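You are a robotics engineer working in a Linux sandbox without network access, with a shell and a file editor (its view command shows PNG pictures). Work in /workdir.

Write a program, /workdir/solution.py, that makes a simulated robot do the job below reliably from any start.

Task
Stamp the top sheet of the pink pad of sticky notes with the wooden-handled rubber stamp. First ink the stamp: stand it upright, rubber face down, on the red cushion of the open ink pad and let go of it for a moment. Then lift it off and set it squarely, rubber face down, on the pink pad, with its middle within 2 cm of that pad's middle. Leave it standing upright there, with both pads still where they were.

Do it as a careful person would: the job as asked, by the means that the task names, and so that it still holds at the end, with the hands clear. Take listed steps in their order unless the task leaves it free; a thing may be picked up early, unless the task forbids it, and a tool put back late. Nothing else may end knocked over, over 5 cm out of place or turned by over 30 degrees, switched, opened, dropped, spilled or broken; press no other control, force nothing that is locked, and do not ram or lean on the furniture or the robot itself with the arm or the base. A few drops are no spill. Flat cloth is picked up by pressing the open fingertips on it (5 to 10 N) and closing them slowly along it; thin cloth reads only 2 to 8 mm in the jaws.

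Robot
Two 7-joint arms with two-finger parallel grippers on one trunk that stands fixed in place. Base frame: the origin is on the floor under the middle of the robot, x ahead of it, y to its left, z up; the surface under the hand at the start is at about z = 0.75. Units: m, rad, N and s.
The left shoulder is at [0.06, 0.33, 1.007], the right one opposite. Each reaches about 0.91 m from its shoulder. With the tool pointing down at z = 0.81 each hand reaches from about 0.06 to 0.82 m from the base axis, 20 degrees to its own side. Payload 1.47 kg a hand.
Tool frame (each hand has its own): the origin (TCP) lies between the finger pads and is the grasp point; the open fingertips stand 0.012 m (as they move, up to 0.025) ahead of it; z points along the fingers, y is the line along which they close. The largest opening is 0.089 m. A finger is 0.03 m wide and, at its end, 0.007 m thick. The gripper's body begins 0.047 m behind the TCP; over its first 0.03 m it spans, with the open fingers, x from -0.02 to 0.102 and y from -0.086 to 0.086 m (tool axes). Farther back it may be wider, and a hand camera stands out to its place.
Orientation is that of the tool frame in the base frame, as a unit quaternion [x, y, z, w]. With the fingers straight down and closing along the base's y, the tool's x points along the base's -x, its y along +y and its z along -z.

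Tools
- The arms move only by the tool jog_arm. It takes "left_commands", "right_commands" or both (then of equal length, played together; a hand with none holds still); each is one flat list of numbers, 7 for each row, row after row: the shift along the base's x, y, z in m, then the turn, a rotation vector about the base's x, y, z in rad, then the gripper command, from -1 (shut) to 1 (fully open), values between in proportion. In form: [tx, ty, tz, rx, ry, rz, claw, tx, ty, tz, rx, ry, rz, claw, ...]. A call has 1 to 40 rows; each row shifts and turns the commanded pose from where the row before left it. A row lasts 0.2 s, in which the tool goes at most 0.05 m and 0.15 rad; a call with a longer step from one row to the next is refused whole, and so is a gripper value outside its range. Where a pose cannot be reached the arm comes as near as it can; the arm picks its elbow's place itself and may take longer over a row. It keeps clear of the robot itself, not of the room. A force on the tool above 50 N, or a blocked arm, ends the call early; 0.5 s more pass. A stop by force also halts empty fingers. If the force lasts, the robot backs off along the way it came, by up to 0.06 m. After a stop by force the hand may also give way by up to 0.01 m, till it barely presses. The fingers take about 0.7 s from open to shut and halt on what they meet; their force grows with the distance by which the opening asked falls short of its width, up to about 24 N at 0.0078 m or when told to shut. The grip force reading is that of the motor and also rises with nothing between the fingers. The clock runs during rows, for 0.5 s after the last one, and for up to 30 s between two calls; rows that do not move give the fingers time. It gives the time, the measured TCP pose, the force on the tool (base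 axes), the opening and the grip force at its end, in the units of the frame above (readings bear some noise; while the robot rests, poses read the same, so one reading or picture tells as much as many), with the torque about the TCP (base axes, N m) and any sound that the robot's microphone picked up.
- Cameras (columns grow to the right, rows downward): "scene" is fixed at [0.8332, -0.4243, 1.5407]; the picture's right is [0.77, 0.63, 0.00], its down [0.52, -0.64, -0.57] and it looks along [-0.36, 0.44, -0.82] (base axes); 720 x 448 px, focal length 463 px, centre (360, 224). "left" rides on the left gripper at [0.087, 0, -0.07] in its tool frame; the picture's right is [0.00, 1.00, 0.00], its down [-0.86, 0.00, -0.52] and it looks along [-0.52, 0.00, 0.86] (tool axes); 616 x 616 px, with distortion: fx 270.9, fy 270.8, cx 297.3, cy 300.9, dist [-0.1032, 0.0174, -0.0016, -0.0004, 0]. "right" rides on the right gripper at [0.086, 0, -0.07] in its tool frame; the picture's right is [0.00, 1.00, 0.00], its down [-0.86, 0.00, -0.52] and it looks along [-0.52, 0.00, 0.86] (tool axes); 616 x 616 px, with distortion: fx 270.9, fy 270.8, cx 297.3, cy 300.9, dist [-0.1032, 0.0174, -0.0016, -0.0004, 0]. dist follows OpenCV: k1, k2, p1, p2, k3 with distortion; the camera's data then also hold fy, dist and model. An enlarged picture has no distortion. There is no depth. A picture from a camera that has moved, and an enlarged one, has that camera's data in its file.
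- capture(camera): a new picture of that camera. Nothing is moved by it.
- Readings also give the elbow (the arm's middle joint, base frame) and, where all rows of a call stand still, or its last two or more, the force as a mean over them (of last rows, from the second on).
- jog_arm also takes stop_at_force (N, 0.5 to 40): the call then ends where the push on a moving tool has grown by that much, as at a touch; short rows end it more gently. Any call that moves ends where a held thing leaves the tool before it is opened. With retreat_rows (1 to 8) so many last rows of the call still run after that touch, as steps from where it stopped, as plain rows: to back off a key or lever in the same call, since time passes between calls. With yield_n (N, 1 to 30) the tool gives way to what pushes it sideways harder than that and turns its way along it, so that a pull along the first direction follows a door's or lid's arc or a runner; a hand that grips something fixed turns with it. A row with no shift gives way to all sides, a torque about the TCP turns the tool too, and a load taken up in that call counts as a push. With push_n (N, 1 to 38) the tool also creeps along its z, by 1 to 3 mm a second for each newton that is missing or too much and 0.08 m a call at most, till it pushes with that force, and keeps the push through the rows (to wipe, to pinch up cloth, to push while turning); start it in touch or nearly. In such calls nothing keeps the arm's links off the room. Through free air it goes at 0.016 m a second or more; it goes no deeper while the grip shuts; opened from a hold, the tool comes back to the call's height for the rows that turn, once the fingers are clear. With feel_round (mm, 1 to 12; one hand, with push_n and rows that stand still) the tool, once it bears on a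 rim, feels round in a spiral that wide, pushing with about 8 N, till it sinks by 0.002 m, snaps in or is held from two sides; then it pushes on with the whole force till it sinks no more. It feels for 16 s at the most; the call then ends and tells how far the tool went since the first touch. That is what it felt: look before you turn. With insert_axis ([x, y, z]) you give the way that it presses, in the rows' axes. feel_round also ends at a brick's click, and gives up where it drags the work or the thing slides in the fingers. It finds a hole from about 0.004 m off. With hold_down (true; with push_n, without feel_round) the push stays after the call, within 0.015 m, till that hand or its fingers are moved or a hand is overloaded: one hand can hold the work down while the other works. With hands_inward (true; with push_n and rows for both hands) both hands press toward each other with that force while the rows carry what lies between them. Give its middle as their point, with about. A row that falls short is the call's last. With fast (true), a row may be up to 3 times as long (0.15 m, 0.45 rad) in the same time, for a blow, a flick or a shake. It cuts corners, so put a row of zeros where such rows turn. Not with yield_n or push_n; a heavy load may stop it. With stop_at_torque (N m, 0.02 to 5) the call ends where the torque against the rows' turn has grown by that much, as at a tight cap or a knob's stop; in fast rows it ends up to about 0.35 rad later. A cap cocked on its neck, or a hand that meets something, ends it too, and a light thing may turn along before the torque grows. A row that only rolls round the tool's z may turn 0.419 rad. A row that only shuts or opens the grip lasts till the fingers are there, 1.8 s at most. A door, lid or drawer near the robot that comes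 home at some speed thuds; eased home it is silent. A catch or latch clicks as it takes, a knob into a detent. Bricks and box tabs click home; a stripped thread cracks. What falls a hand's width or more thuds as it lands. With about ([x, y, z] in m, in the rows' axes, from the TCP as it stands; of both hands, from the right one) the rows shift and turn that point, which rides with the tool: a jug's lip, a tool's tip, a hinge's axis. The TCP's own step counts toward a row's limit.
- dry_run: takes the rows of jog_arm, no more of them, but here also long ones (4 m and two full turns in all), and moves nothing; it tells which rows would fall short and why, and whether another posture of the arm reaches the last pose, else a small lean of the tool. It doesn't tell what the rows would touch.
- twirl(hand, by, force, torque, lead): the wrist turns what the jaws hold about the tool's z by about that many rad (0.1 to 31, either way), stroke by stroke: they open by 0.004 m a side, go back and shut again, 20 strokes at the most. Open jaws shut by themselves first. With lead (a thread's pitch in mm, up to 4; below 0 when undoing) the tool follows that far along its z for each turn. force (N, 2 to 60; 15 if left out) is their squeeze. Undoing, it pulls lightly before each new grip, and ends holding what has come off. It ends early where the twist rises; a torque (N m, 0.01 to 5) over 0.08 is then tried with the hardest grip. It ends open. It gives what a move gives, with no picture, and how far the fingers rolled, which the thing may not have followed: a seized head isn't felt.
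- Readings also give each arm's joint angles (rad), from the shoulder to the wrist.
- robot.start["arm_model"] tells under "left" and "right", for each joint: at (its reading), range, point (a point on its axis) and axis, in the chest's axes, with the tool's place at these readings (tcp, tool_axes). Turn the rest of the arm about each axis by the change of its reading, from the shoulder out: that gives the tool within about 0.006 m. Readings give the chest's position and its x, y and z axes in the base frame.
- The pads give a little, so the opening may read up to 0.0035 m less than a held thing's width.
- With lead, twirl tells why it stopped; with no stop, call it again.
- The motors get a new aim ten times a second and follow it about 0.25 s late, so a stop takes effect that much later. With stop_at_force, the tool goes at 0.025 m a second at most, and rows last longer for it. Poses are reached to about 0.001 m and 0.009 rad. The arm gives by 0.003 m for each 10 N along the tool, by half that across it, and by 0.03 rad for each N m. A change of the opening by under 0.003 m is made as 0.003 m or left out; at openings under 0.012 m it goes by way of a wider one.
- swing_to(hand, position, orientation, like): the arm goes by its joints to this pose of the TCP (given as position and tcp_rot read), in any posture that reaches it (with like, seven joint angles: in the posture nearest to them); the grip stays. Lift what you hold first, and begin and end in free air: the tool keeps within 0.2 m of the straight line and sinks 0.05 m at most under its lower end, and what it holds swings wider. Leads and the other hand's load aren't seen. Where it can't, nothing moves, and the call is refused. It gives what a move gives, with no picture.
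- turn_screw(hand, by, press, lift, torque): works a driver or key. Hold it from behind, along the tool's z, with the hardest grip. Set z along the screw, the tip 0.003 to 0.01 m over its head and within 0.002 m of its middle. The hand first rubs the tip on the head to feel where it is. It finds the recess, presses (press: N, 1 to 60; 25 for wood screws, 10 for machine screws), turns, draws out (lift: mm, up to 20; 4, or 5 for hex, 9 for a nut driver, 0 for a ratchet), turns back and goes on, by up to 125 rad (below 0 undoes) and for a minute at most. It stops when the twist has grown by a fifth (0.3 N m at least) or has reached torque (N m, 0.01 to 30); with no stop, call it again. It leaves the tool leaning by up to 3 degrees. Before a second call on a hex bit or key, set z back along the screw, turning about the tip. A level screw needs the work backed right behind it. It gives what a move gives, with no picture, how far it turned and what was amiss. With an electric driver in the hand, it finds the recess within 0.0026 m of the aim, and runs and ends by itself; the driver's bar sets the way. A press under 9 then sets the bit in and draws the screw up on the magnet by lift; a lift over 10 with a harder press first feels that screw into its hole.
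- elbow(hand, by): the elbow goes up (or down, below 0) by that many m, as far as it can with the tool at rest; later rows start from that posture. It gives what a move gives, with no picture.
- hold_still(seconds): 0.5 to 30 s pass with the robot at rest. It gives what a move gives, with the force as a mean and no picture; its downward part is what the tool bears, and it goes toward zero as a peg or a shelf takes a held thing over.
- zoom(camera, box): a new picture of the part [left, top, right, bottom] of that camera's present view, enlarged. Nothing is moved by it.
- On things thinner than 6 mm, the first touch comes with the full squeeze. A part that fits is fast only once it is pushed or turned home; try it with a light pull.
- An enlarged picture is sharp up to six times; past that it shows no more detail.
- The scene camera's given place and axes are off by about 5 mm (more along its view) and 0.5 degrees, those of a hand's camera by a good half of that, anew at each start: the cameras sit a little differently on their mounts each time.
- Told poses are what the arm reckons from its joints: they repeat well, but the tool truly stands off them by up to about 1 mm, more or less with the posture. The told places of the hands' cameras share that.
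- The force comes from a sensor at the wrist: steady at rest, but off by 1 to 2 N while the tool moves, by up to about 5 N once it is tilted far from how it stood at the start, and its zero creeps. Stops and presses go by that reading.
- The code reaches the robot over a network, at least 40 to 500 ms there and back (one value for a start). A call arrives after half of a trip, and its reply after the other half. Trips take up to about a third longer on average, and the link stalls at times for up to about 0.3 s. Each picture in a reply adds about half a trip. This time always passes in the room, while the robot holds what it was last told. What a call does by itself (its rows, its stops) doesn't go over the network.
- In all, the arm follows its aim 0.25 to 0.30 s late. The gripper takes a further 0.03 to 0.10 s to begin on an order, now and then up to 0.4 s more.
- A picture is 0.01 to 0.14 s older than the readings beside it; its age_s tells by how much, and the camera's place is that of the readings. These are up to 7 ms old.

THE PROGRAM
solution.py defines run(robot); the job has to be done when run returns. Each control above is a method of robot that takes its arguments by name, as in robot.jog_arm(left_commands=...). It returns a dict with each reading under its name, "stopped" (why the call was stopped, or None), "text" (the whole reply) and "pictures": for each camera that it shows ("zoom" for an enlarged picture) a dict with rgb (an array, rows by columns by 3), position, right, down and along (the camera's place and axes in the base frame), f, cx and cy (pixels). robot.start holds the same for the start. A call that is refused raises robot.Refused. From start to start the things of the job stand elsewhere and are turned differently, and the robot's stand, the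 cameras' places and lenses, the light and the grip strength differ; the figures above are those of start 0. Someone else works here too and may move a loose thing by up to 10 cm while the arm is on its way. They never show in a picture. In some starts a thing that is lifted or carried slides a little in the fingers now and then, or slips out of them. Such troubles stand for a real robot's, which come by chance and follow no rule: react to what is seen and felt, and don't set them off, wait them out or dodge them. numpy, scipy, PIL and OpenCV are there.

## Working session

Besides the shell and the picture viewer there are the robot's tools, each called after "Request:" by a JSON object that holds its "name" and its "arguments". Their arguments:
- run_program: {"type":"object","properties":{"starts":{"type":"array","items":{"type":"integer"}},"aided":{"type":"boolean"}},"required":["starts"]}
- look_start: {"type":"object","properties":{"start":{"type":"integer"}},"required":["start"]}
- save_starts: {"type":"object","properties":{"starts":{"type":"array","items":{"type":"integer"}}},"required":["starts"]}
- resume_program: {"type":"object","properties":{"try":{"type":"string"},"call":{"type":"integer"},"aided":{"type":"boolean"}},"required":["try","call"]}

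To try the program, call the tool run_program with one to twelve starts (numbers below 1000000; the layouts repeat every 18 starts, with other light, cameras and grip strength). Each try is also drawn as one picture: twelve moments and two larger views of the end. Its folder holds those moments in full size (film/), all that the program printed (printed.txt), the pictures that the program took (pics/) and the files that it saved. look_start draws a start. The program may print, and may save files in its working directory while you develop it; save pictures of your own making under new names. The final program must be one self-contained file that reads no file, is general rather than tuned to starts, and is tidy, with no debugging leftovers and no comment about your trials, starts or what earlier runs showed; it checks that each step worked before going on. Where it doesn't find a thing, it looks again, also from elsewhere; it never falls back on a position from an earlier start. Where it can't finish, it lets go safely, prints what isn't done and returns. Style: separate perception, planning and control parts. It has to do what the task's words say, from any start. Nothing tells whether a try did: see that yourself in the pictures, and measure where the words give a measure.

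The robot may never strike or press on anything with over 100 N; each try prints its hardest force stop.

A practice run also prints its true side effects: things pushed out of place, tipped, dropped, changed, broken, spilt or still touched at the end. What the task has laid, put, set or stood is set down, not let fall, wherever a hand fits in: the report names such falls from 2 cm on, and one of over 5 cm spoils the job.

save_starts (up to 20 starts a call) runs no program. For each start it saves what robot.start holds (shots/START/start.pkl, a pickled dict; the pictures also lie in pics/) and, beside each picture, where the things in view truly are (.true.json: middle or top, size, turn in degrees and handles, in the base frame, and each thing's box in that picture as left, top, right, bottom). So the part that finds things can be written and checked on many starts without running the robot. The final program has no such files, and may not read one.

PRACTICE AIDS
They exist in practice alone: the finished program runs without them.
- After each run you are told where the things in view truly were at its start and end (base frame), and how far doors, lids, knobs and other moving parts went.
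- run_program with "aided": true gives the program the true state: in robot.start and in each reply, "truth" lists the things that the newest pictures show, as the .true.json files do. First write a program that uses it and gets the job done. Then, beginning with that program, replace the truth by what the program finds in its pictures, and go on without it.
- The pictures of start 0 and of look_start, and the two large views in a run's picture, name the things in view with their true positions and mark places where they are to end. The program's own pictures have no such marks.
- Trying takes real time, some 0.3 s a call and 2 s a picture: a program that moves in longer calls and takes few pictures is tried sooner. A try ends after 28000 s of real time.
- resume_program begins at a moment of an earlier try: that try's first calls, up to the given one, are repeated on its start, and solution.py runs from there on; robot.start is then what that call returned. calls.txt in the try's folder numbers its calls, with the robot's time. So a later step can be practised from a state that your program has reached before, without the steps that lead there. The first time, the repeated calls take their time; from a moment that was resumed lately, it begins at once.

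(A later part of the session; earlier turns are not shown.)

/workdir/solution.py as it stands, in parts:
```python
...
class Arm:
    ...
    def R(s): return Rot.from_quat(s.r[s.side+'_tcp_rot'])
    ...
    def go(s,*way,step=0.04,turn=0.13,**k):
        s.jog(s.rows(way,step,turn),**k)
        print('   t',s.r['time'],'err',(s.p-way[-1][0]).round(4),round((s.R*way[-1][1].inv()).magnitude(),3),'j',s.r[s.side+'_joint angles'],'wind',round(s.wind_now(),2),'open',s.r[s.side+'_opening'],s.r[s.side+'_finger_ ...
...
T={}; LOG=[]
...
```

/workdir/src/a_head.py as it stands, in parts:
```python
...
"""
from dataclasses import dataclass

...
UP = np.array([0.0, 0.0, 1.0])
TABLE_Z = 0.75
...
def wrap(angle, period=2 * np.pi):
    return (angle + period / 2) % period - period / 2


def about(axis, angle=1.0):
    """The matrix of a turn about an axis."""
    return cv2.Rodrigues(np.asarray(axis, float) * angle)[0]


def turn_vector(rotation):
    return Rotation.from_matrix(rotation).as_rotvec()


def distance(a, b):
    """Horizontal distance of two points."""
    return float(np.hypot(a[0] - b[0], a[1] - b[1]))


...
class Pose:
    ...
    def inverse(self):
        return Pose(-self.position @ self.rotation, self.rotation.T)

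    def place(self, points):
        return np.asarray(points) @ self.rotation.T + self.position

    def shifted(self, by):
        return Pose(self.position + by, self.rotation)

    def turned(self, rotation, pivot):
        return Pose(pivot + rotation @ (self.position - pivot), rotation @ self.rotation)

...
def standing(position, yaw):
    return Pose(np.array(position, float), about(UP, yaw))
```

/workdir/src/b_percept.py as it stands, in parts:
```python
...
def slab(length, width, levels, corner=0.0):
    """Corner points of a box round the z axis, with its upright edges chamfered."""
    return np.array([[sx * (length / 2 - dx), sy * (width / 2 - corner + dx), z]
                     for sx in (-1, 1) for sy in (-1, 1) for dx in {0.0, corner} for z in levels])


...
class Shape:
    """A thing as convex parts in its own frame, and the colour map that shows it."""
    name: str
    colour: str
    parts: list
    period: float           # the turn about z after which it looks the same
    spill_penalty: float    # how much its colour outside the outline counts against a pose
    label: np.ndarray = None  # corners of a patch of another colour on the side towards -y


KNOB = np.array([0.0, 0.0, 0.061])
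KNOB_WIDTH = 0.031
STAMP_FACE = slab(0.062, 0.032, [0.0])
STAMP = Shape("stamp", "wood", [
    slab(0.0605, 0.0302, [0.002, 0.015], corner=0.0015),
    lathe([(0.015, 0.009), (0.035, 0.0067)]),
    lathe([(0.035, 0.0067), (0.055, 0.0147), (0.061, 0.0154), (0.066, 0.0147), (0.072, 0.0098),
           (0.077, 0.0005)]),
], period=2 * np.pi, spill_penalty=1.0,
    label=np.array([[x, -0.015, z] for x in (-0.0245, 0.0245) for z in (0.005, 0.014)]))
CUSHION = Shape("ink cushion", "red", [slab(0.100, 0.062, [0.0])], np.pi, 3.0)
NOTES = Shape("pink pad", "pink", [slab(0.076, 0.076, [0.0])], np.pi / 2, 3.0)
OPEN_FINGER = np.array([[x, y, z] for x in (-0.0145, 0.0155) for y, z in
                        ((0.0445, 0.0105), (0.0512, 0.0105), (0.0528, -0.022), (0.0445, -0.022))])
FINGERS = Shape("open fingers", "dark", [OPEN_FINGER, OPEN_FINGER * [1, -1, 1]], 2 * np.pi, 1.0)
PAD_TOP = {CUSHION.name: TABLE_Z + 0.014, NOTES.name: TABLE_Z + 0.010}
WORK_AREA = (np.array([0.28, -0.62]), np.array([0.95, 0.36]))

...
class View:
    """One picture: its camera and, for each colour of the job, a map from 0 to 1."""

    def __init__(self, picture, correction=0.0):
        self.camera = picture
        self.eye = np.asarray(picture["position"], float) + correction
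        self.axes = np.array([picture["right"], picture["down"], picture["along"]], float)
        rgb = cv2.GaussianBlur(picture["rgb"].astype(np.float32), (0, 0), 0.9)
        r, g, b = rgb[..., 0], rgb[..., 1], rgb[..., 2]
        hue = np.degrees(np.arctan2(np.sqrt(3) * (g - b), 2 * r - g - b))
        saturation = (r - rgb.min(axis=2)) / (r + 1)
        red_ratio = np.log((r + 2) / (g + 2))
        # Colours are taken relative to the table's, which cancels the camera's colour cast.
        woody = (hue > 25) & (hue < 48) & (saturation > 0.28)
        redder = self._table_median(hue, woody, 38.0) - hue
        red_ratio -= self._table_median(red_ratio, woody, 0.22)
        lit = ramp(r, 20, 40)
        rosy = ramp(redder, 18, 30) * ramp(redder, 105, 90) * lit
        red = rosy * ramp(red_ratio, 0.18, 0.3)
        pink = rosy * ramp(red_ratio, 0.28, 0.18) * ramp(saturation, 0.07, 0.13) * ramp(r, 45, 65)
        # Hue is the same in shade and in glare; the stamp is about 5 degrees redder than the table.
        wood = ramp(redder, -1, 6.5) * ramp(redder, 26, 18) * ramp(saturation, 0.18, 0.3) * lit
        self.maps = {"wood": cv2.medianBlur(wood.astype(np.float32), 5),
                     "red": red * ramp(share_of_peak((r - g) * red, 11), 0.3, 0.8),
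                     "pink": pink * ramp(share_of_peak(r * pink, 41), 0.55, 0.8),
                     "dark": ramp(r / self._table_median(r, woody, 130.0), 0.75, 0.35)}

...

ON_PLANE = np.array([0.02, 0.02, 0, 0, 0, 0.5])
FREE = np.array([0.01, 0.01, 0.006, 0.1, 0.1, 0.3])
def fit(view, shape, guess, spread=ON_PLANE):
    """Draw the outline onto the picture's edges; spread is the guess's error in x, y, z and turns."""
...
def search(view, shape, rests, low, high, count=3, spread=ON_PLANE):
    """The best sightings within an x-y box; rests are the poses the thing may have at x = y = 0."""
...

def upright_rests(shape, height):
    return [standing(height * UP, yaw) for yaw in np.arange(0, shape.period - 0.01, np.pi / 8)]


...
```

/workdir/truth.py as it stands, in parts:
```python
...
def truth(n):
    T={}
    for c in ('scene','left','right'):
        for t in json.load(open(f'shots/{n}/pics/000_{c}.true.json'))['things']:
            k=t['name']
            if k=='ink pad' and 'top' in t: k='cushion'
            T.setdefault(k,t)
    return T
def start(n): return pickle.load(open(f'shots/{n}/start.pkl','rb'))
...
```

```bash
cd /workdir && cp src/b_percept.py b_percept_v1.py && python3 - <<'E'
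s=open('src/b_percept.py').read()
s=s.replace('''    def __init__(self, picture, correction=0.0):
        self.camera = picture
        self.eye = np.asarray(picture["position"], float) + correction
''','''    def __init__(self, picture):
        self.camera = picture
        self.eye = np.array(picture["position"], float)
''')
s=s.replace('''    spill_penalty: float    # how much its colour outside the outline counts against a pose
''','''    spill_penalty: float    # how much its colour outside the outline counts against a pose
    height: float           # of its frame when it stands on the table
''')
s=s.replace('''], period=2 * np.pi, spill_penalty=1.0,
''','''], period=2 * np.pi, spill_penalty=1.0, height=TABLE_Z,
''')
s=s.replace('''[slab(0.100, 0.062, [0.0])], np.pi, 3.0)''','''[slab(0.100, 0.062, [0.0])], np.pi, 3.0, TABLE_Z + 0.014)''')
s=s.replace('''[slab(0.076, 0.076, [0.0])], np.pi / 2, 3.0)''','''[slab(0.076, 0.076, [0.0])], np.pi / 2, 3.0, TABLE_Z + 0.010)''')
s=s.replace('''OPEN_FINGER * [1, -1, 1]], 2 * np.pi, 1.0)
PAD_TOP = {CUSHION.name: TABLE_Z + 0.014, NOTES.name: TABLE_Z + 0.010}
''','''OPEN_FINGER * [1, -1, 1]], 2 * np.pi, 1.0, 0.0)
''')
s=s.replace('''STAMP_FACE = slab(0.062, 0.032, [0.0])
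''','')
i=s.index('def upright_rests')
s=s[:i]+'''def turns_of(pose, period, step):
    """The pose turned about the upright through its origin, in steps through one period."""
    return [pose.turned(about(UP, yaw), pose.position) for yaw in np.arange(0, period - 0.01, step)]


def upright_rests(shape, height):
    return turns_of(standing(height * UP, 0.0), shape.period, np.pi / 8)


def fallen_rests():
    """The stamp's poses on a long side, and those on an end of its block and its knob."""
    families = []
    for axis, angle, height in (([1, 0, 0], np.pi / 2, 0.016), ([0, 1, 0], 1.88, 0.034)):
        lying = [Pose((TABLE_Z + height) * UP, about(axis, sign * angle)) for sign in (-1, 1)]
        families.append([rest for pose in lying for rest in turns_of(pose, 2 * np.pi, np.pi / 8)])
    return families


def around(position, reach):
    return position[:2] - reach, position[:2] + reach


def locate(views, shape, families, area):
    """The pose that the views bear out best, as the clearest of them shows it; None if none does."""
    best, best_total = None, 0.0
    for view in views:
        for found in (s for rests in families for s in search(view, shape, rests, *area)):
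            if found.score < LEAST_SCORE:
                continue
            position = found.pose.position
            rest = found.pose.shifted(position * [-1, -1, 0])
            others = [s for other in views if other is not view
                      for s in search(other, shape, [rest], *around(position, 0.03), count=1)]
            total = found.score + 0.9 * sum(max(s.score - 0.15, 0) for s in others)
            if total > best_total:
                best, best_total = found, total
    return best


def held_stamp(view, expected, pinch_axis):
    """The stamp in the fingers, where it may have slid down or swung about the knob."""
    kept = fit(view, STAMP, expected, ON_PLANE / 4)
    knob = expected.place(KNOB)
    guesses = [expected.turned(about(pinch_axis, angle), knob).shifted(-drop * UP)
               for angle in (-0.4, -0.2, 0.0, 0.2, 0.4) for drop in (0.0, 0.01)]
    slid = max((fit(view, STAMP, guess, FREE) for guess in guesses), key=lambda s: s.score)
    return slid if slid.score > kept.score + 0.08 else kept


def mount_error(view, tool):
    """How far a hand camera sits off its told place (tool axes), by where it shows the open fingers."""
    seen = fit(view, FINGERS, tool, np.array([0.005, 0.005, 0.005, 0, 0, 0]))
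    return -tool.inverse().place(seen.pose.position) if seen.support > 0.6 else None


'''
s=s.replace('''ON_PLANE = np.array(''','''LEAST_SCORE = 0.3
ON_PLANE = np.array(''')
open('src/b_percept.py','w').write(s)
E
cat > src/c_plan.py <<'E'
# ---------------------------------------------------------------- planning

GRIP_DEPTH = 0.003         # of the knob's middle beyond the TCP
STAND_OFF = 0.08           # from where the hand looks before it grips and after it lets go
CARRY_Z = TABLE_Z + 0.103  # of the knob: the face clears the low things on the table
TRAVEL_Z = TABLE_Z + 0.22  # of the empty hand
BEST_LEAN = np.radians(10)  # at which the hand's camera sees both the knob and the block
FINGERTIPS = slab(0.03, 0.1, [0.024])
HAND_BODY = np.vstack([slab(0.122, 0.172, [-0.047]) + [0.041, 0, 0], slab(0.13, 0.13, [-0.12])])


def tool_rotation(heading, lean=0.0):
    """Fingers down, turned by heading; a positive lean puts the camera on the low side."""
    return about(UP, heading) @ about([0, 1, 0], np.pi - lean)


def backed_off(tool):
    return tool.shifted(-STAND_OFF * tool.axis(2))


def raised(tool, height):
    return tool.shifted(max(height - tool.position[2], 0) * UP)


def carrying(tool, held):
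    """The tool pose straight over this one at which the held stamp is at carrying height."""
    return tool.shifted((CARRY_Z - (tool @ held).place(KNOB)[2]) * UP)


def goals_on(pad, pad_pose):
    """The poses of the stamp in the middle of a pad, with its edges along the pad's."""
    return turns_of(pad_pose, 2 * np.pi, pad.period)


class Reach:
    """Where one arm can put its tool, judged by its link lengths and the roll of its wrist."""

    def __init__(self, start, side):
        model = start["arm_model"][side]
        shoulder, elbow, wrist = np.array(model["point"])[[0, 3, 4]]
        forward, hand = np.array(model["tool_axes"][2]), model["tcp"] - wrist
        self.shoulder = shoulder + start["chest position"]
        self.stretch = np.linalg.norm(elbow - shoulder) + np.linalg.norm(wrist - elbow)
        self.hand_length = hand @ forward
        self.hand_offset = np.linalg.norm(hand - self.hand_length * forward)
        self.shoulder_sense = np.sign(model["axis"][0][2])
        self.roll_sense = np.sign(-forward @ model["axis"][6])

    def bearing(self, position):
        return np.arctan2(*(position - self.shoulder)[1::-1])

    def wind(self, tool):
        """How far the wrist is rolled from the middle of its range."""
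        return wrap(tool.yaw - self.bearing(tool.position) - np.pi)

    def twist(self, tool, wind, target):
        """The turn about the upright from tool to target that doesn't roll the wrist past its end."""
        change = self.wind(target) - wind
        if abs(wrap(change)) < 0.3:
            change = wrap(change)
        return change + self.bearing(target.position) - self.bearing(tool.position)

    def slack(self, tool):
        """How much the arm lacks of being fully stretched."""
        wrist = tool.position - self.hand_length * tool.axis(2) - self.shoulder
        along = wrist @ tool.axis(2)
        across = np.linalg.norm(wrist - along * tool.axis(2))
        return self.stretch - np.hypot(along, across - self.hand_offset)

    def strain(self, tool):
        """A cost for nearness to the arm's limits; infinite beyond them."""
        slack, wind = self.slack(tool), abs(self.wind(tool))
        if slack < 0.012 or wind > 2.8:
            return np.inf
        return 30 * max(0.05 - slack, 0) + 2 * max(wind - 2.5, 0)

    def ready_pose(self, tool):
        """A pose in free air on the way to this one, with the same wind of the wrist."""
        span = distance(tool.position, self.shoulder)
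        position = self.shoulder + (tool.position - self.shoulder) * np.clip(span, 0.35, 0.55) / span
        return Pose(np.append(position[:2], TRAVEL_Z), tool_rotation(tool.yaw))

    def posture(self, tool):
        """Rough joint angles for a tool that points down, with the elbow up over the arm's line."""
        return [float(self.shoulder_sense * self.bearing(tool.position)), 0.5, 0.0, 1.7, 0.0, 1.1,
                float(self.roll_sense * self.wind(tool))]


@dataclass(eq=False)
class Carry:
    """One way to move the stamp: the tool's poses as it grips and as it lets go."""
    side: str
    grasp: Pose
    release: Pose
    held: Pose
    cost: float

    @property
    def way(self):
        return [backed_off(self.grasp), self.grasp, carrying(self.grasp, self.held),
                carrying(self.release, self.held), self.release, backed_off(self.release)]

    def resembles(self, other):
        return (self.side == other.side and self.grasp.near(other.grasp, 0.03, 0.3)
                and self.release.near(other.release, 0.03, 0.3))


def clears_table(tool):
    return tool.place(HAND_BODY)[:, 2].min() > TABLE_Z + 0.025


def grasps(stamp):
    """Tool poses that pinch the knob across the stamp's axis, each with a cost for its lean."""
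    for heading in np.radians(np.arange(0, 360, 10)):
        for lean in np.radians(np.arange(-55, 36, 5)):
            rotation = tool_rotation(heading, lean)
            along_x, along_y, along_z = stamp.axis(2) @ rotation
            if abs(along_y) > 0.3 or along_z > -np.cos(np.radians(70)):
                continue
            grasp = Pose(stamp.place(KNOB) - GRIP_DEPTH * rotation[:, 2], rotation)
            grasp = grasp.shifted(max(TABLE_Z + 0.003 - grasp.place(FINGERTIPS)[:, 2].min(), 0) * UP)
            if clears_table(grasp):
                lean_to_stamp = np.arctan2(-along_x, -along_z)
                yield grasp, 2 * abs(lean_to_stamp - BEST_LEAN) + (lean_to_stamp < -0.05)


def plan_carries(side, reach, wind, stamp, goals, handicap):
    """The ways for one arm, whose wrist now has this wind, to move the stamp to one of the goals."""
    carries = []
    for grasp, cost in grasps(stamp):
        held, grasp_wind = grasp.inverse() @ stamp, reach.wind(grasp)
        cost += handicap + 0.1 * abs(grasp_wind - wind) + reach.strain(carrying(grasp, held))
        for goal in goals if cost < np.inf else []:
            release = goal @ held.inverse()
            total = cost + reach.strain(release) + 0.2 * abs(reach.twist(grasp, grasp_wind, release))
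            if total < np.inf and clears_table(release):
                carries.append(Carry(side, grasp, release, held, total))
    return carries


def plan_releases(reach, tool, wind, held, goals):
    """The tool poses that put the held stamp on one of the goals, those with the least turn first."""
    releases = [goal @ held.inverse() for goal in goals]
    return sorted((r for r in releases if abs(reach.wind(r)) < 2.95 and clears_table(r)),
                  key=lambda release: abs(reach.twist(tool, wind, release)))


E
cat > src/d_control.py <<'E'
# ---------------------------------------------------------------- control

OPEN, SHUT = 1.0, -1.0
MOST_ROWS = 40


class Setback(Exception):
    """A step failed in a way that another attempt may mend."""


class Arm:
    """One arm and its gripper; a move that doesn't end as asked raises Setback."""

    def __init__(self, robot, side):
        self.robot, self.side = robot, side
        self.reach = Reach(robot.start, side)
        self.reply = robot.start
        self.claw = OPEN
        self.in_posture = False

    def reading(self, name):
        return self.reply[f"{self.side}_{name}"]

    @property
    def pose(self):
        return Pose(np.array(self.reading("position")),
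                    Rotation.from_quat(self.reading("tcp_rot")).as_matrix())

    @property
    def wind(self):
        roll = self.reach.roll_sense * self.reading("joint angles")[6]
        return roll + wrap(self.reach.wind(self.pose) - roll)

    @property
    def holds_knob(self):
        return self.claw == SHUT and abs(self.reading("opening") - KNOB_WIDTH) < 0.007

    def _rows(self, way, step, turn):
        pose, wind, rows = self.pose, self.wind, []
        for target in way:
            twist = self.reach.twist(pose, wind, target)
            swing = turn_vector(about(UP, -twist) @ target.rotation @ pose.rotation.T)
            shift = target.position - pose.position
            count = 1 + int(max(np.linalg.norm(shift) / step, (abs(twist) + np.linalg.norm(swing)) / turn))
            stages = [about(UP, twist * s) @ about(swing, s) for s in np.linspace(0, 1, count + 1)]
            rows += [[*shift / count, *turn_vector(b @ a.T), self.claw] for a, b in zip(stages, stages[1:])]
            pose, wind = target, wind + twist - self.reach.bearing(target.position) + self.reach.bearing(pose.position)
        return rows

    def _commands(self, rows):
        return {f"{self.side}_commands": np.ravel(rows).tolist()}

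    def can_follow(self, way):
        rows = self._rows(way, 0.15, 0.45)[:MOST_ROWS]
        return "would fall short" not in self.robot.dry_run(**self._commands(rows))["text"]

    def move(self, *way, step=0.04, turn=0.13, **options):
        """Go through these poses; True if a touch that the options ask for ended the move."""
        rows = self._rows(way, step, turn)
        for first in range(0, len(rows), MOST_ROWS):
            self.reply = self.robot.jog_arm(**self._commands(rows[first:first + MOST_ROWS]), **options)
            stopped = self.reply["stopped"]
            if stopped and "as much as was asked" in stopped:
                return True
            if stopped:
                raise Setback(stopped)
        if not self.pose.near(way[-1], 0.006, 0.06):
            self.in_posture = False
            raise Setback(f"the {self.side} hand fell short")
        return False

    def travel(self, target):
        """Take the empty hand up, then to a pose in free air, with the elbow up."""
        if self.pose.position[2] < TRAVEL_Z - 0.03:
            with suppress(Setback):
                self.move(raised(self.pose, TRAVEL_Z))
        try:
            self.reply = self.robot.swing_to(
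                hand=self.side, position=target.position.tolist(), like=self.reach.posture(target),
                orientation=Rotation.from_matrix(target.rotation).as_quat().tolist())
        except self.robot.Refused:
            self.move(target)
        self.in_posture = True

    def grip(self, claw):
        self.claw = claw
        self.reply = self.robot.jog_arm(**self._commands([[0.0] * 6 + [claw]]))

    def touch_down(self, lowest):
        """Lower the held thing till it bears on something with a light push; False if it never does."""
        hanging = self.reading("contact_force")[2]
        for _ in range(3):
            if not self.move(lowest, step=0.005, stop_at_force=3):
                return False
            self.move(self.pose.shifted(-0.002 * UP))
            if self.reading("contact_force")[2] - hanging > 1.2:
                return True
        return False


class Eyes:
    """Takes pictures, and corrects each hand camera's place by how it shows the open fingers."""

    def __init__(self, robot, arms):
        self.robot, self.arms = robot, arms
        self.mount_errors = {side: [] for side in arms}

    def view(self, camera, reply=None):
        view = View((reply or self.robot.capture(camera=camera))["pictures"][camera])
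        if camera in self.arms:
            arm, errors = self.arms[camera], self.mount_errors[camera]
            error = mount_error(view, arm.pose) if arm.claw == OPEN else None
            if error is not None:
                errors.append(error)
            if errors:
                view.eye += arm.pose.rotation @ np.median(errors, axis=0)
        return view

    def all_views(self, reply=None):
        return [self.view(camera, reply) for camera in ("scene", *self.arms)]


E
cat > src/e_job.py <<'E'
# ---------------------------------------------------------------- the job

PADS = (CUSHION, NOTES)
ATTEMPTS = 6
MOVED_BY = 0.13  # how far from its last place a thing is looked for first
PARKED = {"left": Pose(np.array([0.27, 0.36, 1.06]), tool_rotation(-0.9)),
          "right": Pose(np.array([0.27, -0.36, 1.06]), tool_rotation(0.9))}
LOOKOUTS = [("right", 0.50, -0.42, 0.6), ("left", 0.50, 0.14, -1.2), ("right", 0.52, -0.15, -0.8),
            ("right", 0.50, -0.10, 3.2)]  # hand, x, y and heading


class Unfinished(Exception):
    """The job cannot be carried on."""


class Job:
    def __init__(self, robot):
        self.arms = {side: Arm(robot, side) for side in PARKED}
        self.eyes = Eyes(robot, self.arms)
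        self.start_views = self.eyes.all_views(robot.start)
        self.places = {}       # where each thing was last seen
        self.misses = 0        # how often the stamp wasn't where a search had put it
        self.may_lie = False   # whether the stamp may have fallen over
        self.failed = []       # carries that the arm could not follow
        self.parked = set()
        self.arm = None
        self.carry = None
        self.held = None       # the stamp's pose in the tool frame

    # ---- finding things

    def rests(self, shape):
        upright = [upright_rests(shape, shape.height)]
        return upright + fallen_rests() if shape is STAMP and self.may_lie else upright

    def outlooks(self):
        """Sets of views: from where the hands are, with the arms aside, then from over the table."""
        yield self.start_views or self.eyes.all_views()
        self.start_views = None
        for side in self.arms:
            self.park(side)
        yield self.eyes.all_views()
        for side, x, y, heading in LOOKOUTS:
            self.use(side).travel(Pose(np.array([x, y, TRAVEL_Z]), tool_rotation(heading)))
            yield [self.eyes.view(side), self.eyes.view("scene")]

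    def find(self, shape):
        """Search the table, from more places each time that a search has misled."""
        views = []
        for count, more in enumerate(self.outlooks()):
            views += more
            if count >= min(self.misses, 3):
                seen = locate(views, shape, self.rests(shape), WORK_AREA)
                if seen:
                    self.places[shape] = seen.pose
                    return
        raise Unfinished(f"the {shape.name} was not found")

    def spot(self, view, shape, reach=MOVED_BY):
        """Look for a thing near its last place, and note where it is; False if it doesn't show."""
        area = around(self.places[shape].position, reach)
        seen = locate([view], shape, [upright_rests(shape, shape.height)], area)
        if seen:
            self.places[shape] = seen.pose
        return bool(seen)

    def floor_at(self, position):
        for pad in PADS:
            if (np.abs(self.places[pad].inverse().place(position)[:2]) < pad.parts[0].max(axis=0)[:2]).all():
                return pad.height
        return TABLE_Z

    def spot_stamp(self, view, reach):
        """Like spot, but the stamp may stand on the table or on a pad, or it may lie."""
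        stamp = self.places[STAMP]
        for _ in range(2):
            floor = self.floor_at(stamp.position)
            families = [upright_rests(STAMP, floor)] + (fallen_rests() if self.may_lie else [])
            seen = locate([view], STAMP, families, around(stamp.position, reach))
            if not seen:
                return False
            stamp = seen.pose
            if self.floor_at(stamp.position) == floor:
                break
        self.places[STAMP] = stamp
        return True

    # ---- choosing and placing the arms

    def park(self, side):
        if side not in self.parked:
            self.arms[side].travel(PARKED[side])
            self.parked.add(side)

    def use(self, side):
        """Make this arm the working one, with the other out of its way."""
        self.start_views = None
        self.park(next(other for other in self.arms if other != side))
        self.parked.discard(side)
        self.arm = self.arms[side]
        return self.arm

    def carries(self, goals):
        """All ways to move the stamp to a goal, best first; the arm nearest to the work is preferred."""
        nearest = min(self.arms.values(), key=lambda arm: max(
            distance(arm.reach.shoulder, place.position) for place in self.places.values()))
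        return sorted((carry for side, arm in self.arms.items() for carry in plan_carries(
            side, arm.reach, arm.wind, self.places[STAMP], goals, 0.0 if arm is nearest else 1.5)),
            key=lambda carry: carry.cost)

    def choose_carry(self, pad):
        """The best carry that the arm can follow; the arm is left ready to begin it."""
        for carry in self.carries(goals_on(pad, self.places[pad])):
            if any(carry.resembles(other) for other in self.failed):
                continue
            arm = self.use(carry.side)
            if arm.in_posture and arm.pose.near(carry.way[0], 0.2, 0.7) and arm.can_follow(carry.way):
                return carry
            with suppress(Setback):
                arm.travel(arm.reach.ready_pose(carry.grasp))
                if arm.can_follow(carry.way):
                    return carry
            self.failed.append(carry)
        raise Unfinished(f"no hand reaches both the stamp and the {pad.name}")

    # ---- moving the stamp

    def hover_over_stamp(self, pad):
        """Bring a hand over the stamp, and follow the stamp if it has been moved."""
        self.carry = self.choose_carry(pad)
        for _ in range(5):
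            self.arm.move(self.carry.way[0])
            if not self.spot_stamp(self.eyes.view(self.arm.side), MOVED_BY):
                self.misses += 1
                raise Setback("the stamp is not where it was seen")
            looked_from = self.arm.pose
            self.carry = self.choose_carry(pad)
            if looked_from.near(self.carry.way[0], 0.03, 0.4):
                return
        raise Setback("the stamp's place stays unsure")

    def pick_up(self, pad):
        self.hover_over_stamp(pad)
        arm, carry, planned = self.arm, self.carry, self.places[STAMP]
        arm.move(carry.way[0])
        if arm.move(carry.grasp, step=0.005, stop_at_force=5):
            raise Setback("the fingers met something on their way to the knob")
        if not self.spot_stamp(self.eyes.view(arm.side), 0.03):
            raise Setback("the stamp is not between the fingers")
        stamp = self.places[STAMP]
        if distance(stamp.place(KNOB), planned.place(KNOB)) > 0.015:
            raise Setback("the stamp has been moved")
        stamp = stamp.shifted((planned.place(KNOB) - stamp.place(KNOB)) / 2)
        arm.move(carry.grasp.shifted(stamp.place(KNOB) - planned.place(KNOB)))
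        arm.grip(SHUT)
        if not arm.holds_knob:
            raise Setback("the fingers missed the knob")
        held = arm.pose.inverse() @ stamp
        self.held = held.shifted(held.place(KNOB) * [0, -1, 0])
        arm.move(carrying(arm.pose, self.held), step=0.015)
        self.check_hold(self.eyes.view(arm.side))

    def check_hold(self, view):
        """Make sure that the stamp is in the fingers, and note how it sits there."""
        tool = self.arm.pose
        seen = held_stamp(view, tool @ self.held, tool.axis(1))
        if not self.arm.holds_knob:
            raise Setback("the stamp has slipped out")
        if seen.score > LEAST_SCORE:
            self.held = tool.inverse() @ seen.pose

    def release_pose(self, pad):
        arm = self.arm
        for release in plan_releases(arm.reach, arm.pose, arm.wind, self.held, goals_on(pad, self.places[pad])):
            if arm.pose.near(release, 0.05, 0.1) or arm.can_follow([carrying(release, self.held), release]):
                return release
        raise Setback(f"the {pad.name} is out of reach with this grip")

    def watch(self, pad):
        """Look at the held stamp and at the pad, which may have been moved."""
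        view = self.eyes.view(self.arm.side)
        self.check_hold(view)
        if not self.spot(view, pad):
            seen = locate(self.eyes.all_views(), pad, self.rests(pad), WORK_AREA)
            if not seen:
                del self.places[pad]
                raise Setback(f"the {pad.name} is not where it was seen")
            self.places[pad] = seen.pose

    def put_on(self, pad):
        """Set the held stamp down on the pad, and let go once it is seen to stand there."""
        arm = self.arm
        release = self.release_pose(pad)
        for _ in range(6):
            arm.move(carrying(arm.pose, self.held), carrying(release, self.held), step=0.025, turn=0.1)
            self.watch(pad)
            release = self.release_pose(pad)
            if not arm.pose.near(carrying(release, self.held), 0.02, 0.2):
                continue
            arm.move(carrying(release, self.held), step=0.025, turn=0.1)
            bears = arm.touch_down(release.shifted(-0.007 * UP))
            self.watch(pad)
            if bears and stands_on(pad, self.places[pad], arm.pose @ self.held):
                return self.let_go()
            release = self.release_pose(pad)
        raise Setback(f"the stamp would not settle on the {pad.name}")

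    def let_go(self):
        self.places[STAMP] = self.arm.pose @ self.held
        self.arm.grip(OPEN)
        self.arm.move(backed_off(self.arm.pose), step=0.02)

    def check_standing(self, pad):
        view = self.eyes.view(self.arm.side)
        if not (self.spot(view, pad) and self.spot_stamp(view, 0.03)
                and stands_on(pad, self.places[pad], self.places[STAMP])):
            raise Setback(f"the stamp does not stand in the middle of the {pad.name}")

    def free_hand(self):
        """Put a held stamp back where it was taken from, and take the open hand up."""
        arm = self.arm
        if arm.holds_knob:
            with suppress(Setback):
                arm.move(carrying(arm.pose, self.held), carrying(self.carry.grasp, self.held), step=0.025, turn=0.1)
            with suppress(Setback):
                arm.touch_down(arm.pose.shifted((TABLE_Z + 0.005 - CARRY_Z) * UP))
        with suppress(Setback):
            if arm.holds_knob:
                self.let_go()
            arm.move(raised(arm.pose, TRAVEL_Z))
        arm.grip(OPEN)

    def stand_stamp_on(self, pad):
        for _ in range(ATTEMPTS):
            try:
                for shape in (*PADS, STAMP):
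                    if shape not in self.places:
                        self.find(shape)
                self.pick_up(pad)
                self.put_on(pad)
                self.check_standing(pad)
                self.may_lie, self.misses, self.failed = False, 0, []
                return
            except Setback as setback:
                print(f"Trying again: {setback}")
                self.may_lie = True
                self.free_hand()
                self.places.pop(STAMP, None)
        raise Unfinished(f"{ATTEMPTS} attempts failed")


def stands_on(pad, pad_pose, stamp):
    """Whether the stamp is upright in the middle of the pad, with its edges along the pad's."""
    return (distance(stamp.position, pad_pose.position) < 0.009 and stamp.tilt < 0.2
            and abs(wrap(stamp.yaw - pad_pose.yaw, pad.period)) < 0.13)


def run(robot):
    job = Job(robot)
    for index, pad in enumerate(PADS):
        try:
            job.stand_stamp_on(pad)
        except (Unfinished, robot.Refused) as reason:
            left = " or the ".join(pad.name for pad in PADS[index:])
            print(f"Not done: the stamp was not stood on the {left}, as {reason}.")
            break
    else:
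        print("Done: the inked stamp stands on the pink pad.")
    if job.arm:
        job.free_hand()
E
sed -i 's/^from dataclasses import dataclass/from contextlib import suppress\nfrom dataclasses import dataclass/' src/a_head.py
cat > dev_tail.py <<'E'


# ================= development logging only
import builtins, pickle, sys as _sys, time as _time
_log = open('log.txt', 'w'); _LOG = []; _T = {}; _J = []
def _say(*a): builtins.print(*a, file=_log, flush=True)
def print(*a):
    builtins.print(*a); _say('>>>', *a)
def _truth(r):
    for t in r.get('truth', []):
        _T['cushion' if 'top' in t and t['name'] == 'ink pad' else t['name']] = t
def _who():
    f = _sys._getframe(2); names = []
    while f:
        if isinstance(f.f_locals.get('self'), Job) and f.f_code.co_name != 'w': names.append(f.f_code.co_name)
        f = f.f_back
    return '<'.join(names[:2])
class _Proxy:
    def __init__(s, robot): s.r = robot; s.start = robot.start; s.Refused = robot.Refused; s.n = 0; _truth(robot.start)
    def __getattr__(s, name):
        def call(**k):
            who = _who()
            try: r = getattr(s.r, name)(**k)
            except s.Refused as e:
                s.n += 1; _say(s.n, name, who, 'REFUSED', str(e)[:300]); raise
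            s.n += 1; _truth(r)
            side = k.get('hand') or next((x[:-9] for x in k if x.endswith('_commands')), None)
            if name == 'capture':
                a = _J[0].arms.get(k['camera'])
                _LOG.append(dict(tag=who, n=s.n, camera=k['camera'], cam=r['pictures'][k['camera']], truth={k: dict(v) for k, v in _T.items()}, tool=a and (a.pose.position, a.pose.rotation, a.claw),
                                 held=_J[0].held and (_J[0].held.position, _J[0].held.rotation), mount=a and list(_J[0].eyes.mount_errors[a.side])))
                st = _T.get('rubber stamp')
                _say(s.n, 'capture', k['camera'], who, st and ('TRUE stamp', st['centre'], st['yaw'], st['tilt'], st['handles'][0], 'cush', _T['cushion']['top'][:2], _T['cushion']['yaw'], 'notes', _T['sticky notes']['centre'][:2], _T['sticky notes']['yaw']))
            elif name == 'dry_run': _say(s.n, 'dry', who, r['text'][:200].replace('\n', ' '))
            elif side: _say(s.n, name[:5], side[0], who, 't', r['time'], np.round(r[side + '_position'], 3).tolist(), 'j', np.round(r[side + '_joint angles'], 2).tolist(), 'open', r[side + '_opening'], r[side + '_finger_force'], 'F', r[side + '_contact_force'], 'STOP ' + r['stopped'][:90] if r['stopped'] else '', *[l for l in r['text'].split('\n') if 'sound' in l.lower() or 'heard' in l.lower()])
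            return r
        return call
def _est(name, shape, pose):
    t = _T.get({'stamp': 'rubber stamp', 'ink cushion': 'cushion', 'pink pad': 'sticky notes'}[shape.name])
    line = f'      est {name} {shape.name} {pose.position.round(3).tolist()} yaw {np.degrees(pose.yaw):.0f} tilt {np.degrees(pose.tilt):.0f}'
    if t:
        e = (pose.place([0, 0, 0.039]) - t['centre'] if shape is STAMP else np.append(pose.position[:2] - t.get('top', t.get('centre'))[:2], 0)) * 1000
        line += f' ERR {e.round(0).astype(int).tolist()} {np.degrees(wrap(pose.yaw - np.radians(t["yaw"]), min(shape.period, np.pi))):.0f}'
    return line
_locate, _held_stamp, _choose = locate, held_stamp, Job.choose_carry
def locate(views, shape, families, area):
    s = _locate(views, shape, families, area)
    _say(_est('locate%d' % len(views), shape, s.pose) + ' score %.2f/%.2f' % (s.score, s.support) if s else '      est none ' + shape.name); return s
def held_stamp(view, expected, axis):
    s = _held_stamp(view, expected, axis)
    _say(_est('prior', STAMP, expected)); _say(_est('held', STAMP, s.pose) + ' score %.2f/%.2f' % (s.score, s.support)); return s
def w(self, pad):
    c = _choose(self, pad); r = self.arm.reach
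    _say('      plan', c.side, 'heading %.0f tilt %.0f->%.0f wind %.2f->%.2f slack %.3f %.3f cost %.2f' % (np.degrees(c.grasp.yaw), 180 - np.degrees(c.grasp.tilt), 180 - np.degrees(c.release.tilt), r.wind(c.grasp), r.wind(c.release), r.slack(c.grasp), r.slack(c.release), c.cost)); return c
Job.choose_carry = w
_init, _run = Job.__init__, run
def _new_init(self, robot):
    _J.append(self); _init(self, robot)
Job.__init__ = _new_init
def _before(robot): pass
def run(robot):
    t0 = _time.process_time()
    try:
        p = _Proxy(robot); _before(p); _run(p)
    finally:
        _say('cpu', round(_time.process_time() - t0, 1)); pickle.dump(_LOG, open('log.pkl', 'wb'))
E
cat > build.sh <<'E'
# build.sh [dev [extra]]
cat src/[a-e]_*.py > final.py
cp final.py per.py
cp final.py solution.py
[ "$1" = dev ] && cat dev_tail.py $2 >> solution.py
python3 -m py_compile solution.py
E
sh build.sh dev; cat > t7.py <<'E'
from per import *; from truth import *; import time
for n in range(18):
    s=start(n); T=truth(n); R={k:Reach(s,k) for k in('left','right')}
    st=standing(np.array(T['rubber stamp']['centre'])-[0,0,.039],np.radians(T['rubber stamp']['yaw']))
    P={CUSHION:standing(T['cushion']['top'],np.radians(T['cushion']['yaw'])),NOTES:standing(np.array(T['sticky notes']['centre'])+[0,0,.005],np.radians(T['sticky notes']['yaw']))}
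    w={'left':2.6,'right':-2.6}; line=str(n); t0=time.time()
    near=min(R,key=lambda k:max(distance(R[k].shoulder,p.position) for p in [st,*P.values()]))
    for pad in PADS:
        C=sorted((c for k in R for c in plan_carries(k,R[k],w[k],st,goals_on(pad,P[pad]),0 if k==near else 1.5)),key=lambda c:c.cost); c=C[0]; r=R[c.side]
        line+=' | %s h%4.0f lean %3.0f wind %5.2f %5.2f slack %.3f %.3f cost %.2f n=%d'%(c.side[0],np.degrees(c.grasp.yaw),np.degrees(np.arcsin(-c.grasp.rotation[2,0])),r.wind(c.grasp),r.wind(c.release),r.slack(c.grasp),r.slack(c.release),c.cost,len(C))
        st=c.release@c.held; w[c.side]=r.wind(c.release)
    print(line,'%.1fs'%(time.time()-t0))
E
python3 t7.py
```

```text
0 | r h  70 lean  10 wind -2.39 -1.96 slack 0.169 0.096 cost 0.16 n=1659 | r h  80 lean  20 wind -2.48 -2.44 slack 0.146 0.052 cost 0.49 n=620 0.4s
1 | r h 100 lean  10 wind -1.89 -2.49 slack 0.215 0.088 cost 0.14 n=1677 | r h 100 lean  10 wind -2.16 -2.37 slack 0.078 0.130 cost 0.16 n=2028 0.4s
2 | r h  70 lean  10 wind -2.48 -0.92 slack 0.109 0.102 cost 0.36 n=1598 | r h 170 lean  10 wind -0.94 -0.95 slack 0.102 0.156 cost 0.14 n=2202 0.4s
3 | r h  70 lean  30 wind -2.43 -2.39 slack 0.079 0.051 cost 0.77 n=658 | r h  80 lean  30 wind -2.48 -1.70 slack 0.058 0.203 cost 0.73 n=716 0.3s
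4 | r h  50 lean  20 wind -2.58 -2.46 slack 0.054 0.131 cost 0.62 n=285 | r h  80 lean  10 wind -2.45 -1.33 slack 0.100 0.179 cost 0.04 n=1630 0.3s
5 | r h  70 lean  20 wind -2.47 -2.14 slack 0.202 0.049 cost 0.44 n=584 | r h  60 lean  15 wind -2.48 -1.05 slack 0.056 0.077 cost 0.38 n=807 0.3s
6 | r h 110 lean  10 wind -1.67 -2.41 slack 0.097 0.078 cost 0.20 n=1248 | r h  80 lean  10 wind -2.40 -1.59 slack 0.078 0.079 cost 0.01 n=1198 0.3s
7 | r h  90 lean  20 wind -2.19 -2.55 slack 0.048 0.197 cost 0.67 n=1301 | r h 100 lean  25 wind -2.29 -2.46 slack 0.193 0.057 cost 0.68 n=1031 0.4s
8 | r h 100 lean  10 wind -1.87 -2.37 slack 0.203 0.154 cost 0.14 n=1828 | r h  80 lean  15 wind -2.37 -2.46 slack 0.168 0.055 cost 0.30 n=874 0.4s
9 | r h 120 lean  10 wind -1.83 -2.34 slack 0.242 0.116 cost 0.23 n=1725 | r h  80 lean  10 wind -2.27 -2.03 slack 0.114 0.207 cost 0.05 n=1904 0.4s
10 | r h -80 lean  20 wind  1.38  2.40 slack 0.203 0.050 cost 0.95 n=425 | r h -20 lean  20 wind  2.46  1.61 slack 0.053 0.048 cost 0.63 n=451 0.2s
11 | r h 180 lean  10 wind -0.36 -2.40 slack 0.081 0.060 cost 0.53 n=1010 | r h  90 lean  10 wind -2.44 -1.49 slack 0.061 0.177 cost 0.06 n=1730 0.3s
12 | r h  60 lean  10 wind -2.27 -2.36 slack 0.169 0.073 cost 0.13 n=856 | r h 110 lean  10 wind -1.98 -2.35 slack 0.059 0.082 cost 0.19 n=1728 0.3s
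13 | r h 160 lean  10 wind -0.89 -2.47 slack 0.163 0.089 cost 0.47 n=1585 | r h  80 lean  10 wind -2.37 -1.07 slack 0.086 0.068 cost 0.16 n=1300 0.3s
14 | r h 130 lean  15 wind -1.19 -2.60 slack 0.055 0.058 cost 0.72 n=600 | r h  70 lean  35 wind -2.61 -2.50 slack 0.117 0.040 cost 1.46 n=179 0.3s
15 | r h  40 lean  10 wind -2.46 -1.59 slack 0.249 0.125 cost 0.32 n=1037 | r h 130 lean  10 wind -1.56 -0.03 slack 0.124 0.104 cost 0.14 n=1883 0.3s
16 | l h -60 lean  10 wind  2.48  0.71 slack 0.090 0.148 cost 0.36 n=926 | l h-100 lean  15 wind  1.77  2.41 slack 0.194 0.047 cost 0.42 n=2175 0.4s
17 | r h 140 lean  10 wind -1.11 -2.36 slack 0.112 0.110 cost 0.33 n=1426 | r h  90 lean  10 wind -2.31 -2.49 slack 0.108 0.087 cost 0.12 n=1761 0.4s
```

Request:
{"name": "run_program", "arguments": {"starts": [6,11,16], "aided": true}}

```text
start 6: the program ran to its end; ended at 71 s after 46 calls; force stops 0; side effects: none; picture: runs/005_start6/film.png
truly, at the start (base frame, m): rubber stamp middle [0.626, -0.057, 0.789], turned -85.0 degrees; ink pad top [0.597, 0.079, 0.764], turned 64.0 degrees; sticky notes middle [0.697, -0.415, 0.755], turned 155.0 degrees; ink pad middle [0.564, 0.095, 0.758], turned 64.0 degrees; marker pen middle [0.565, -0.171, 0.759], turned -86.0 degrees; order card middle [0.768, 0.115, 0.75], its own corners [[0.735, 0.181, 0.75], [0.726, 0.054, 0.75], [0.801, 0.049, 0.75], [0.81, 0.176, 0.75]], 100% lying open
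truly, at the end (base frame, m): rubber stamp middle [0.698, -0.416, 0.799], turned -116.0 degrees; ink pad top [0.597, 0.079, 0.764], turned 64.0 degrees; sticky notes middle [0.697, -0.415, 0.755], turned 155.0 degrees; marker pen middle [0.565, -0.171, 0.759], turned -86.0 degrees
Done: the inked stamp stands on the pink pad.

start 11: the program ran to its end; ended at 69 s after 47 calls; force stops 0; side effects: none; picture: runs/005_start11/film.png
truly, at the start (base frame, m): rubber stamp middle [0.62, -0.12, 0.789], turned -85.0 degrees; ink pad top [0.508, 0.199, 0.764], turned -173.0 degrees; sticky notes middle [0.587, -0.221, 0.755], turned 113.0 degrees; ink pad middle [0.513, 0.163, 0.758], turned -173.0 degrees; marker pen middle [0.465, -0.124, 0.759], turned -86.0 degrees; order card middle [0.668, 0.165, 0.75], its own corners [[0.635, 0.231, 0.75], [0.626, 0.104, 0.75], [0.701, 0.099, 0.75], [0.71, 0.226, 0.75]], 100% lying open
truly, at the end (base frame, m): rubber stamp middle [0.588, -0.221, 0.799], turned -68.0 degrees; ink pad top [0.508, 0.199, 0.764], turned -173.0 degrees; sticky notes middle [0.587, -0.221, 0.755], turned 113.0 degrees; marker pen middle [0.465, -0.124, 0.759], turned -86.0 degrees; ink pad middle [0.513, 0.163, 0.758], turned -173.0 degrees; order card middle [0.668, 0.165, 0.75], its own corners [[0.635, 0.231, 0.75], [0.626, 0.104, 0.75], [0.701, 0.099, 0.75], [0.71, 0.226, 0.75]], 100% lying open
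Done: the inked stamp stands on the pink pad.

start 16: the program ran to its end; ended at 213 s after 104 calls; force stops 0; side effects: none; picture: runs/005_start16/film.png
truly, at the start (base frame, m): rubber stamp middle [0.676, 0.076, 0.789], turned -85.0 degrees; ink pad top [0.559, 0.132, 0.764], turned -6.0 degrees; sticky notes middle [0.604, -0.144, 0.755], turned 101.0 degrees; marker pen middle [0.442, -0.07, 0.759], turned -86.0 degrees; ink pad middle [0.563, 0.168, 0.758], turned -6.0 degrees; order card middle [0.768, 0.165, 0.75], its own corners [[0.735, 0.231, 0.75], [0.726, 0.104, 0.75], [0.801, 0.099, 0.75], [0.81, 0.226, 0.75]], 100% lying open
truly, at the end (base frame, m): rubber stamp middle [0.603, -0.145, 0.799], turned 9.0 degrees; ink pad top [0.559, 0.132, 0.764], turned -6.0 degrees; sticky notes middle [0.604, -0.144, 0.755], turned 101.0 degrees; marker pen middle [0.442, -0.07, 0.759], turned -86.0 degrees; ink pad middle [0.563, 0.168, 0.758], turned -6.0 degrees; order card middle [0.768, 0.165, 0.75], its own corners [[0.735, 0.231, 0.75], [0.726, 0.104, 0.75], [0.801, 0.099, 0.75], [0.81, 0.226, 0.75]], 100% lying open
Trying again: stopped in row 13 (right hand): the held thing left the tool; the commanded pose is now the measured one
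Trying again: the stamp does not stand in the middle of the pink pad
Done: the inked stamp stands on the pink pad.
```

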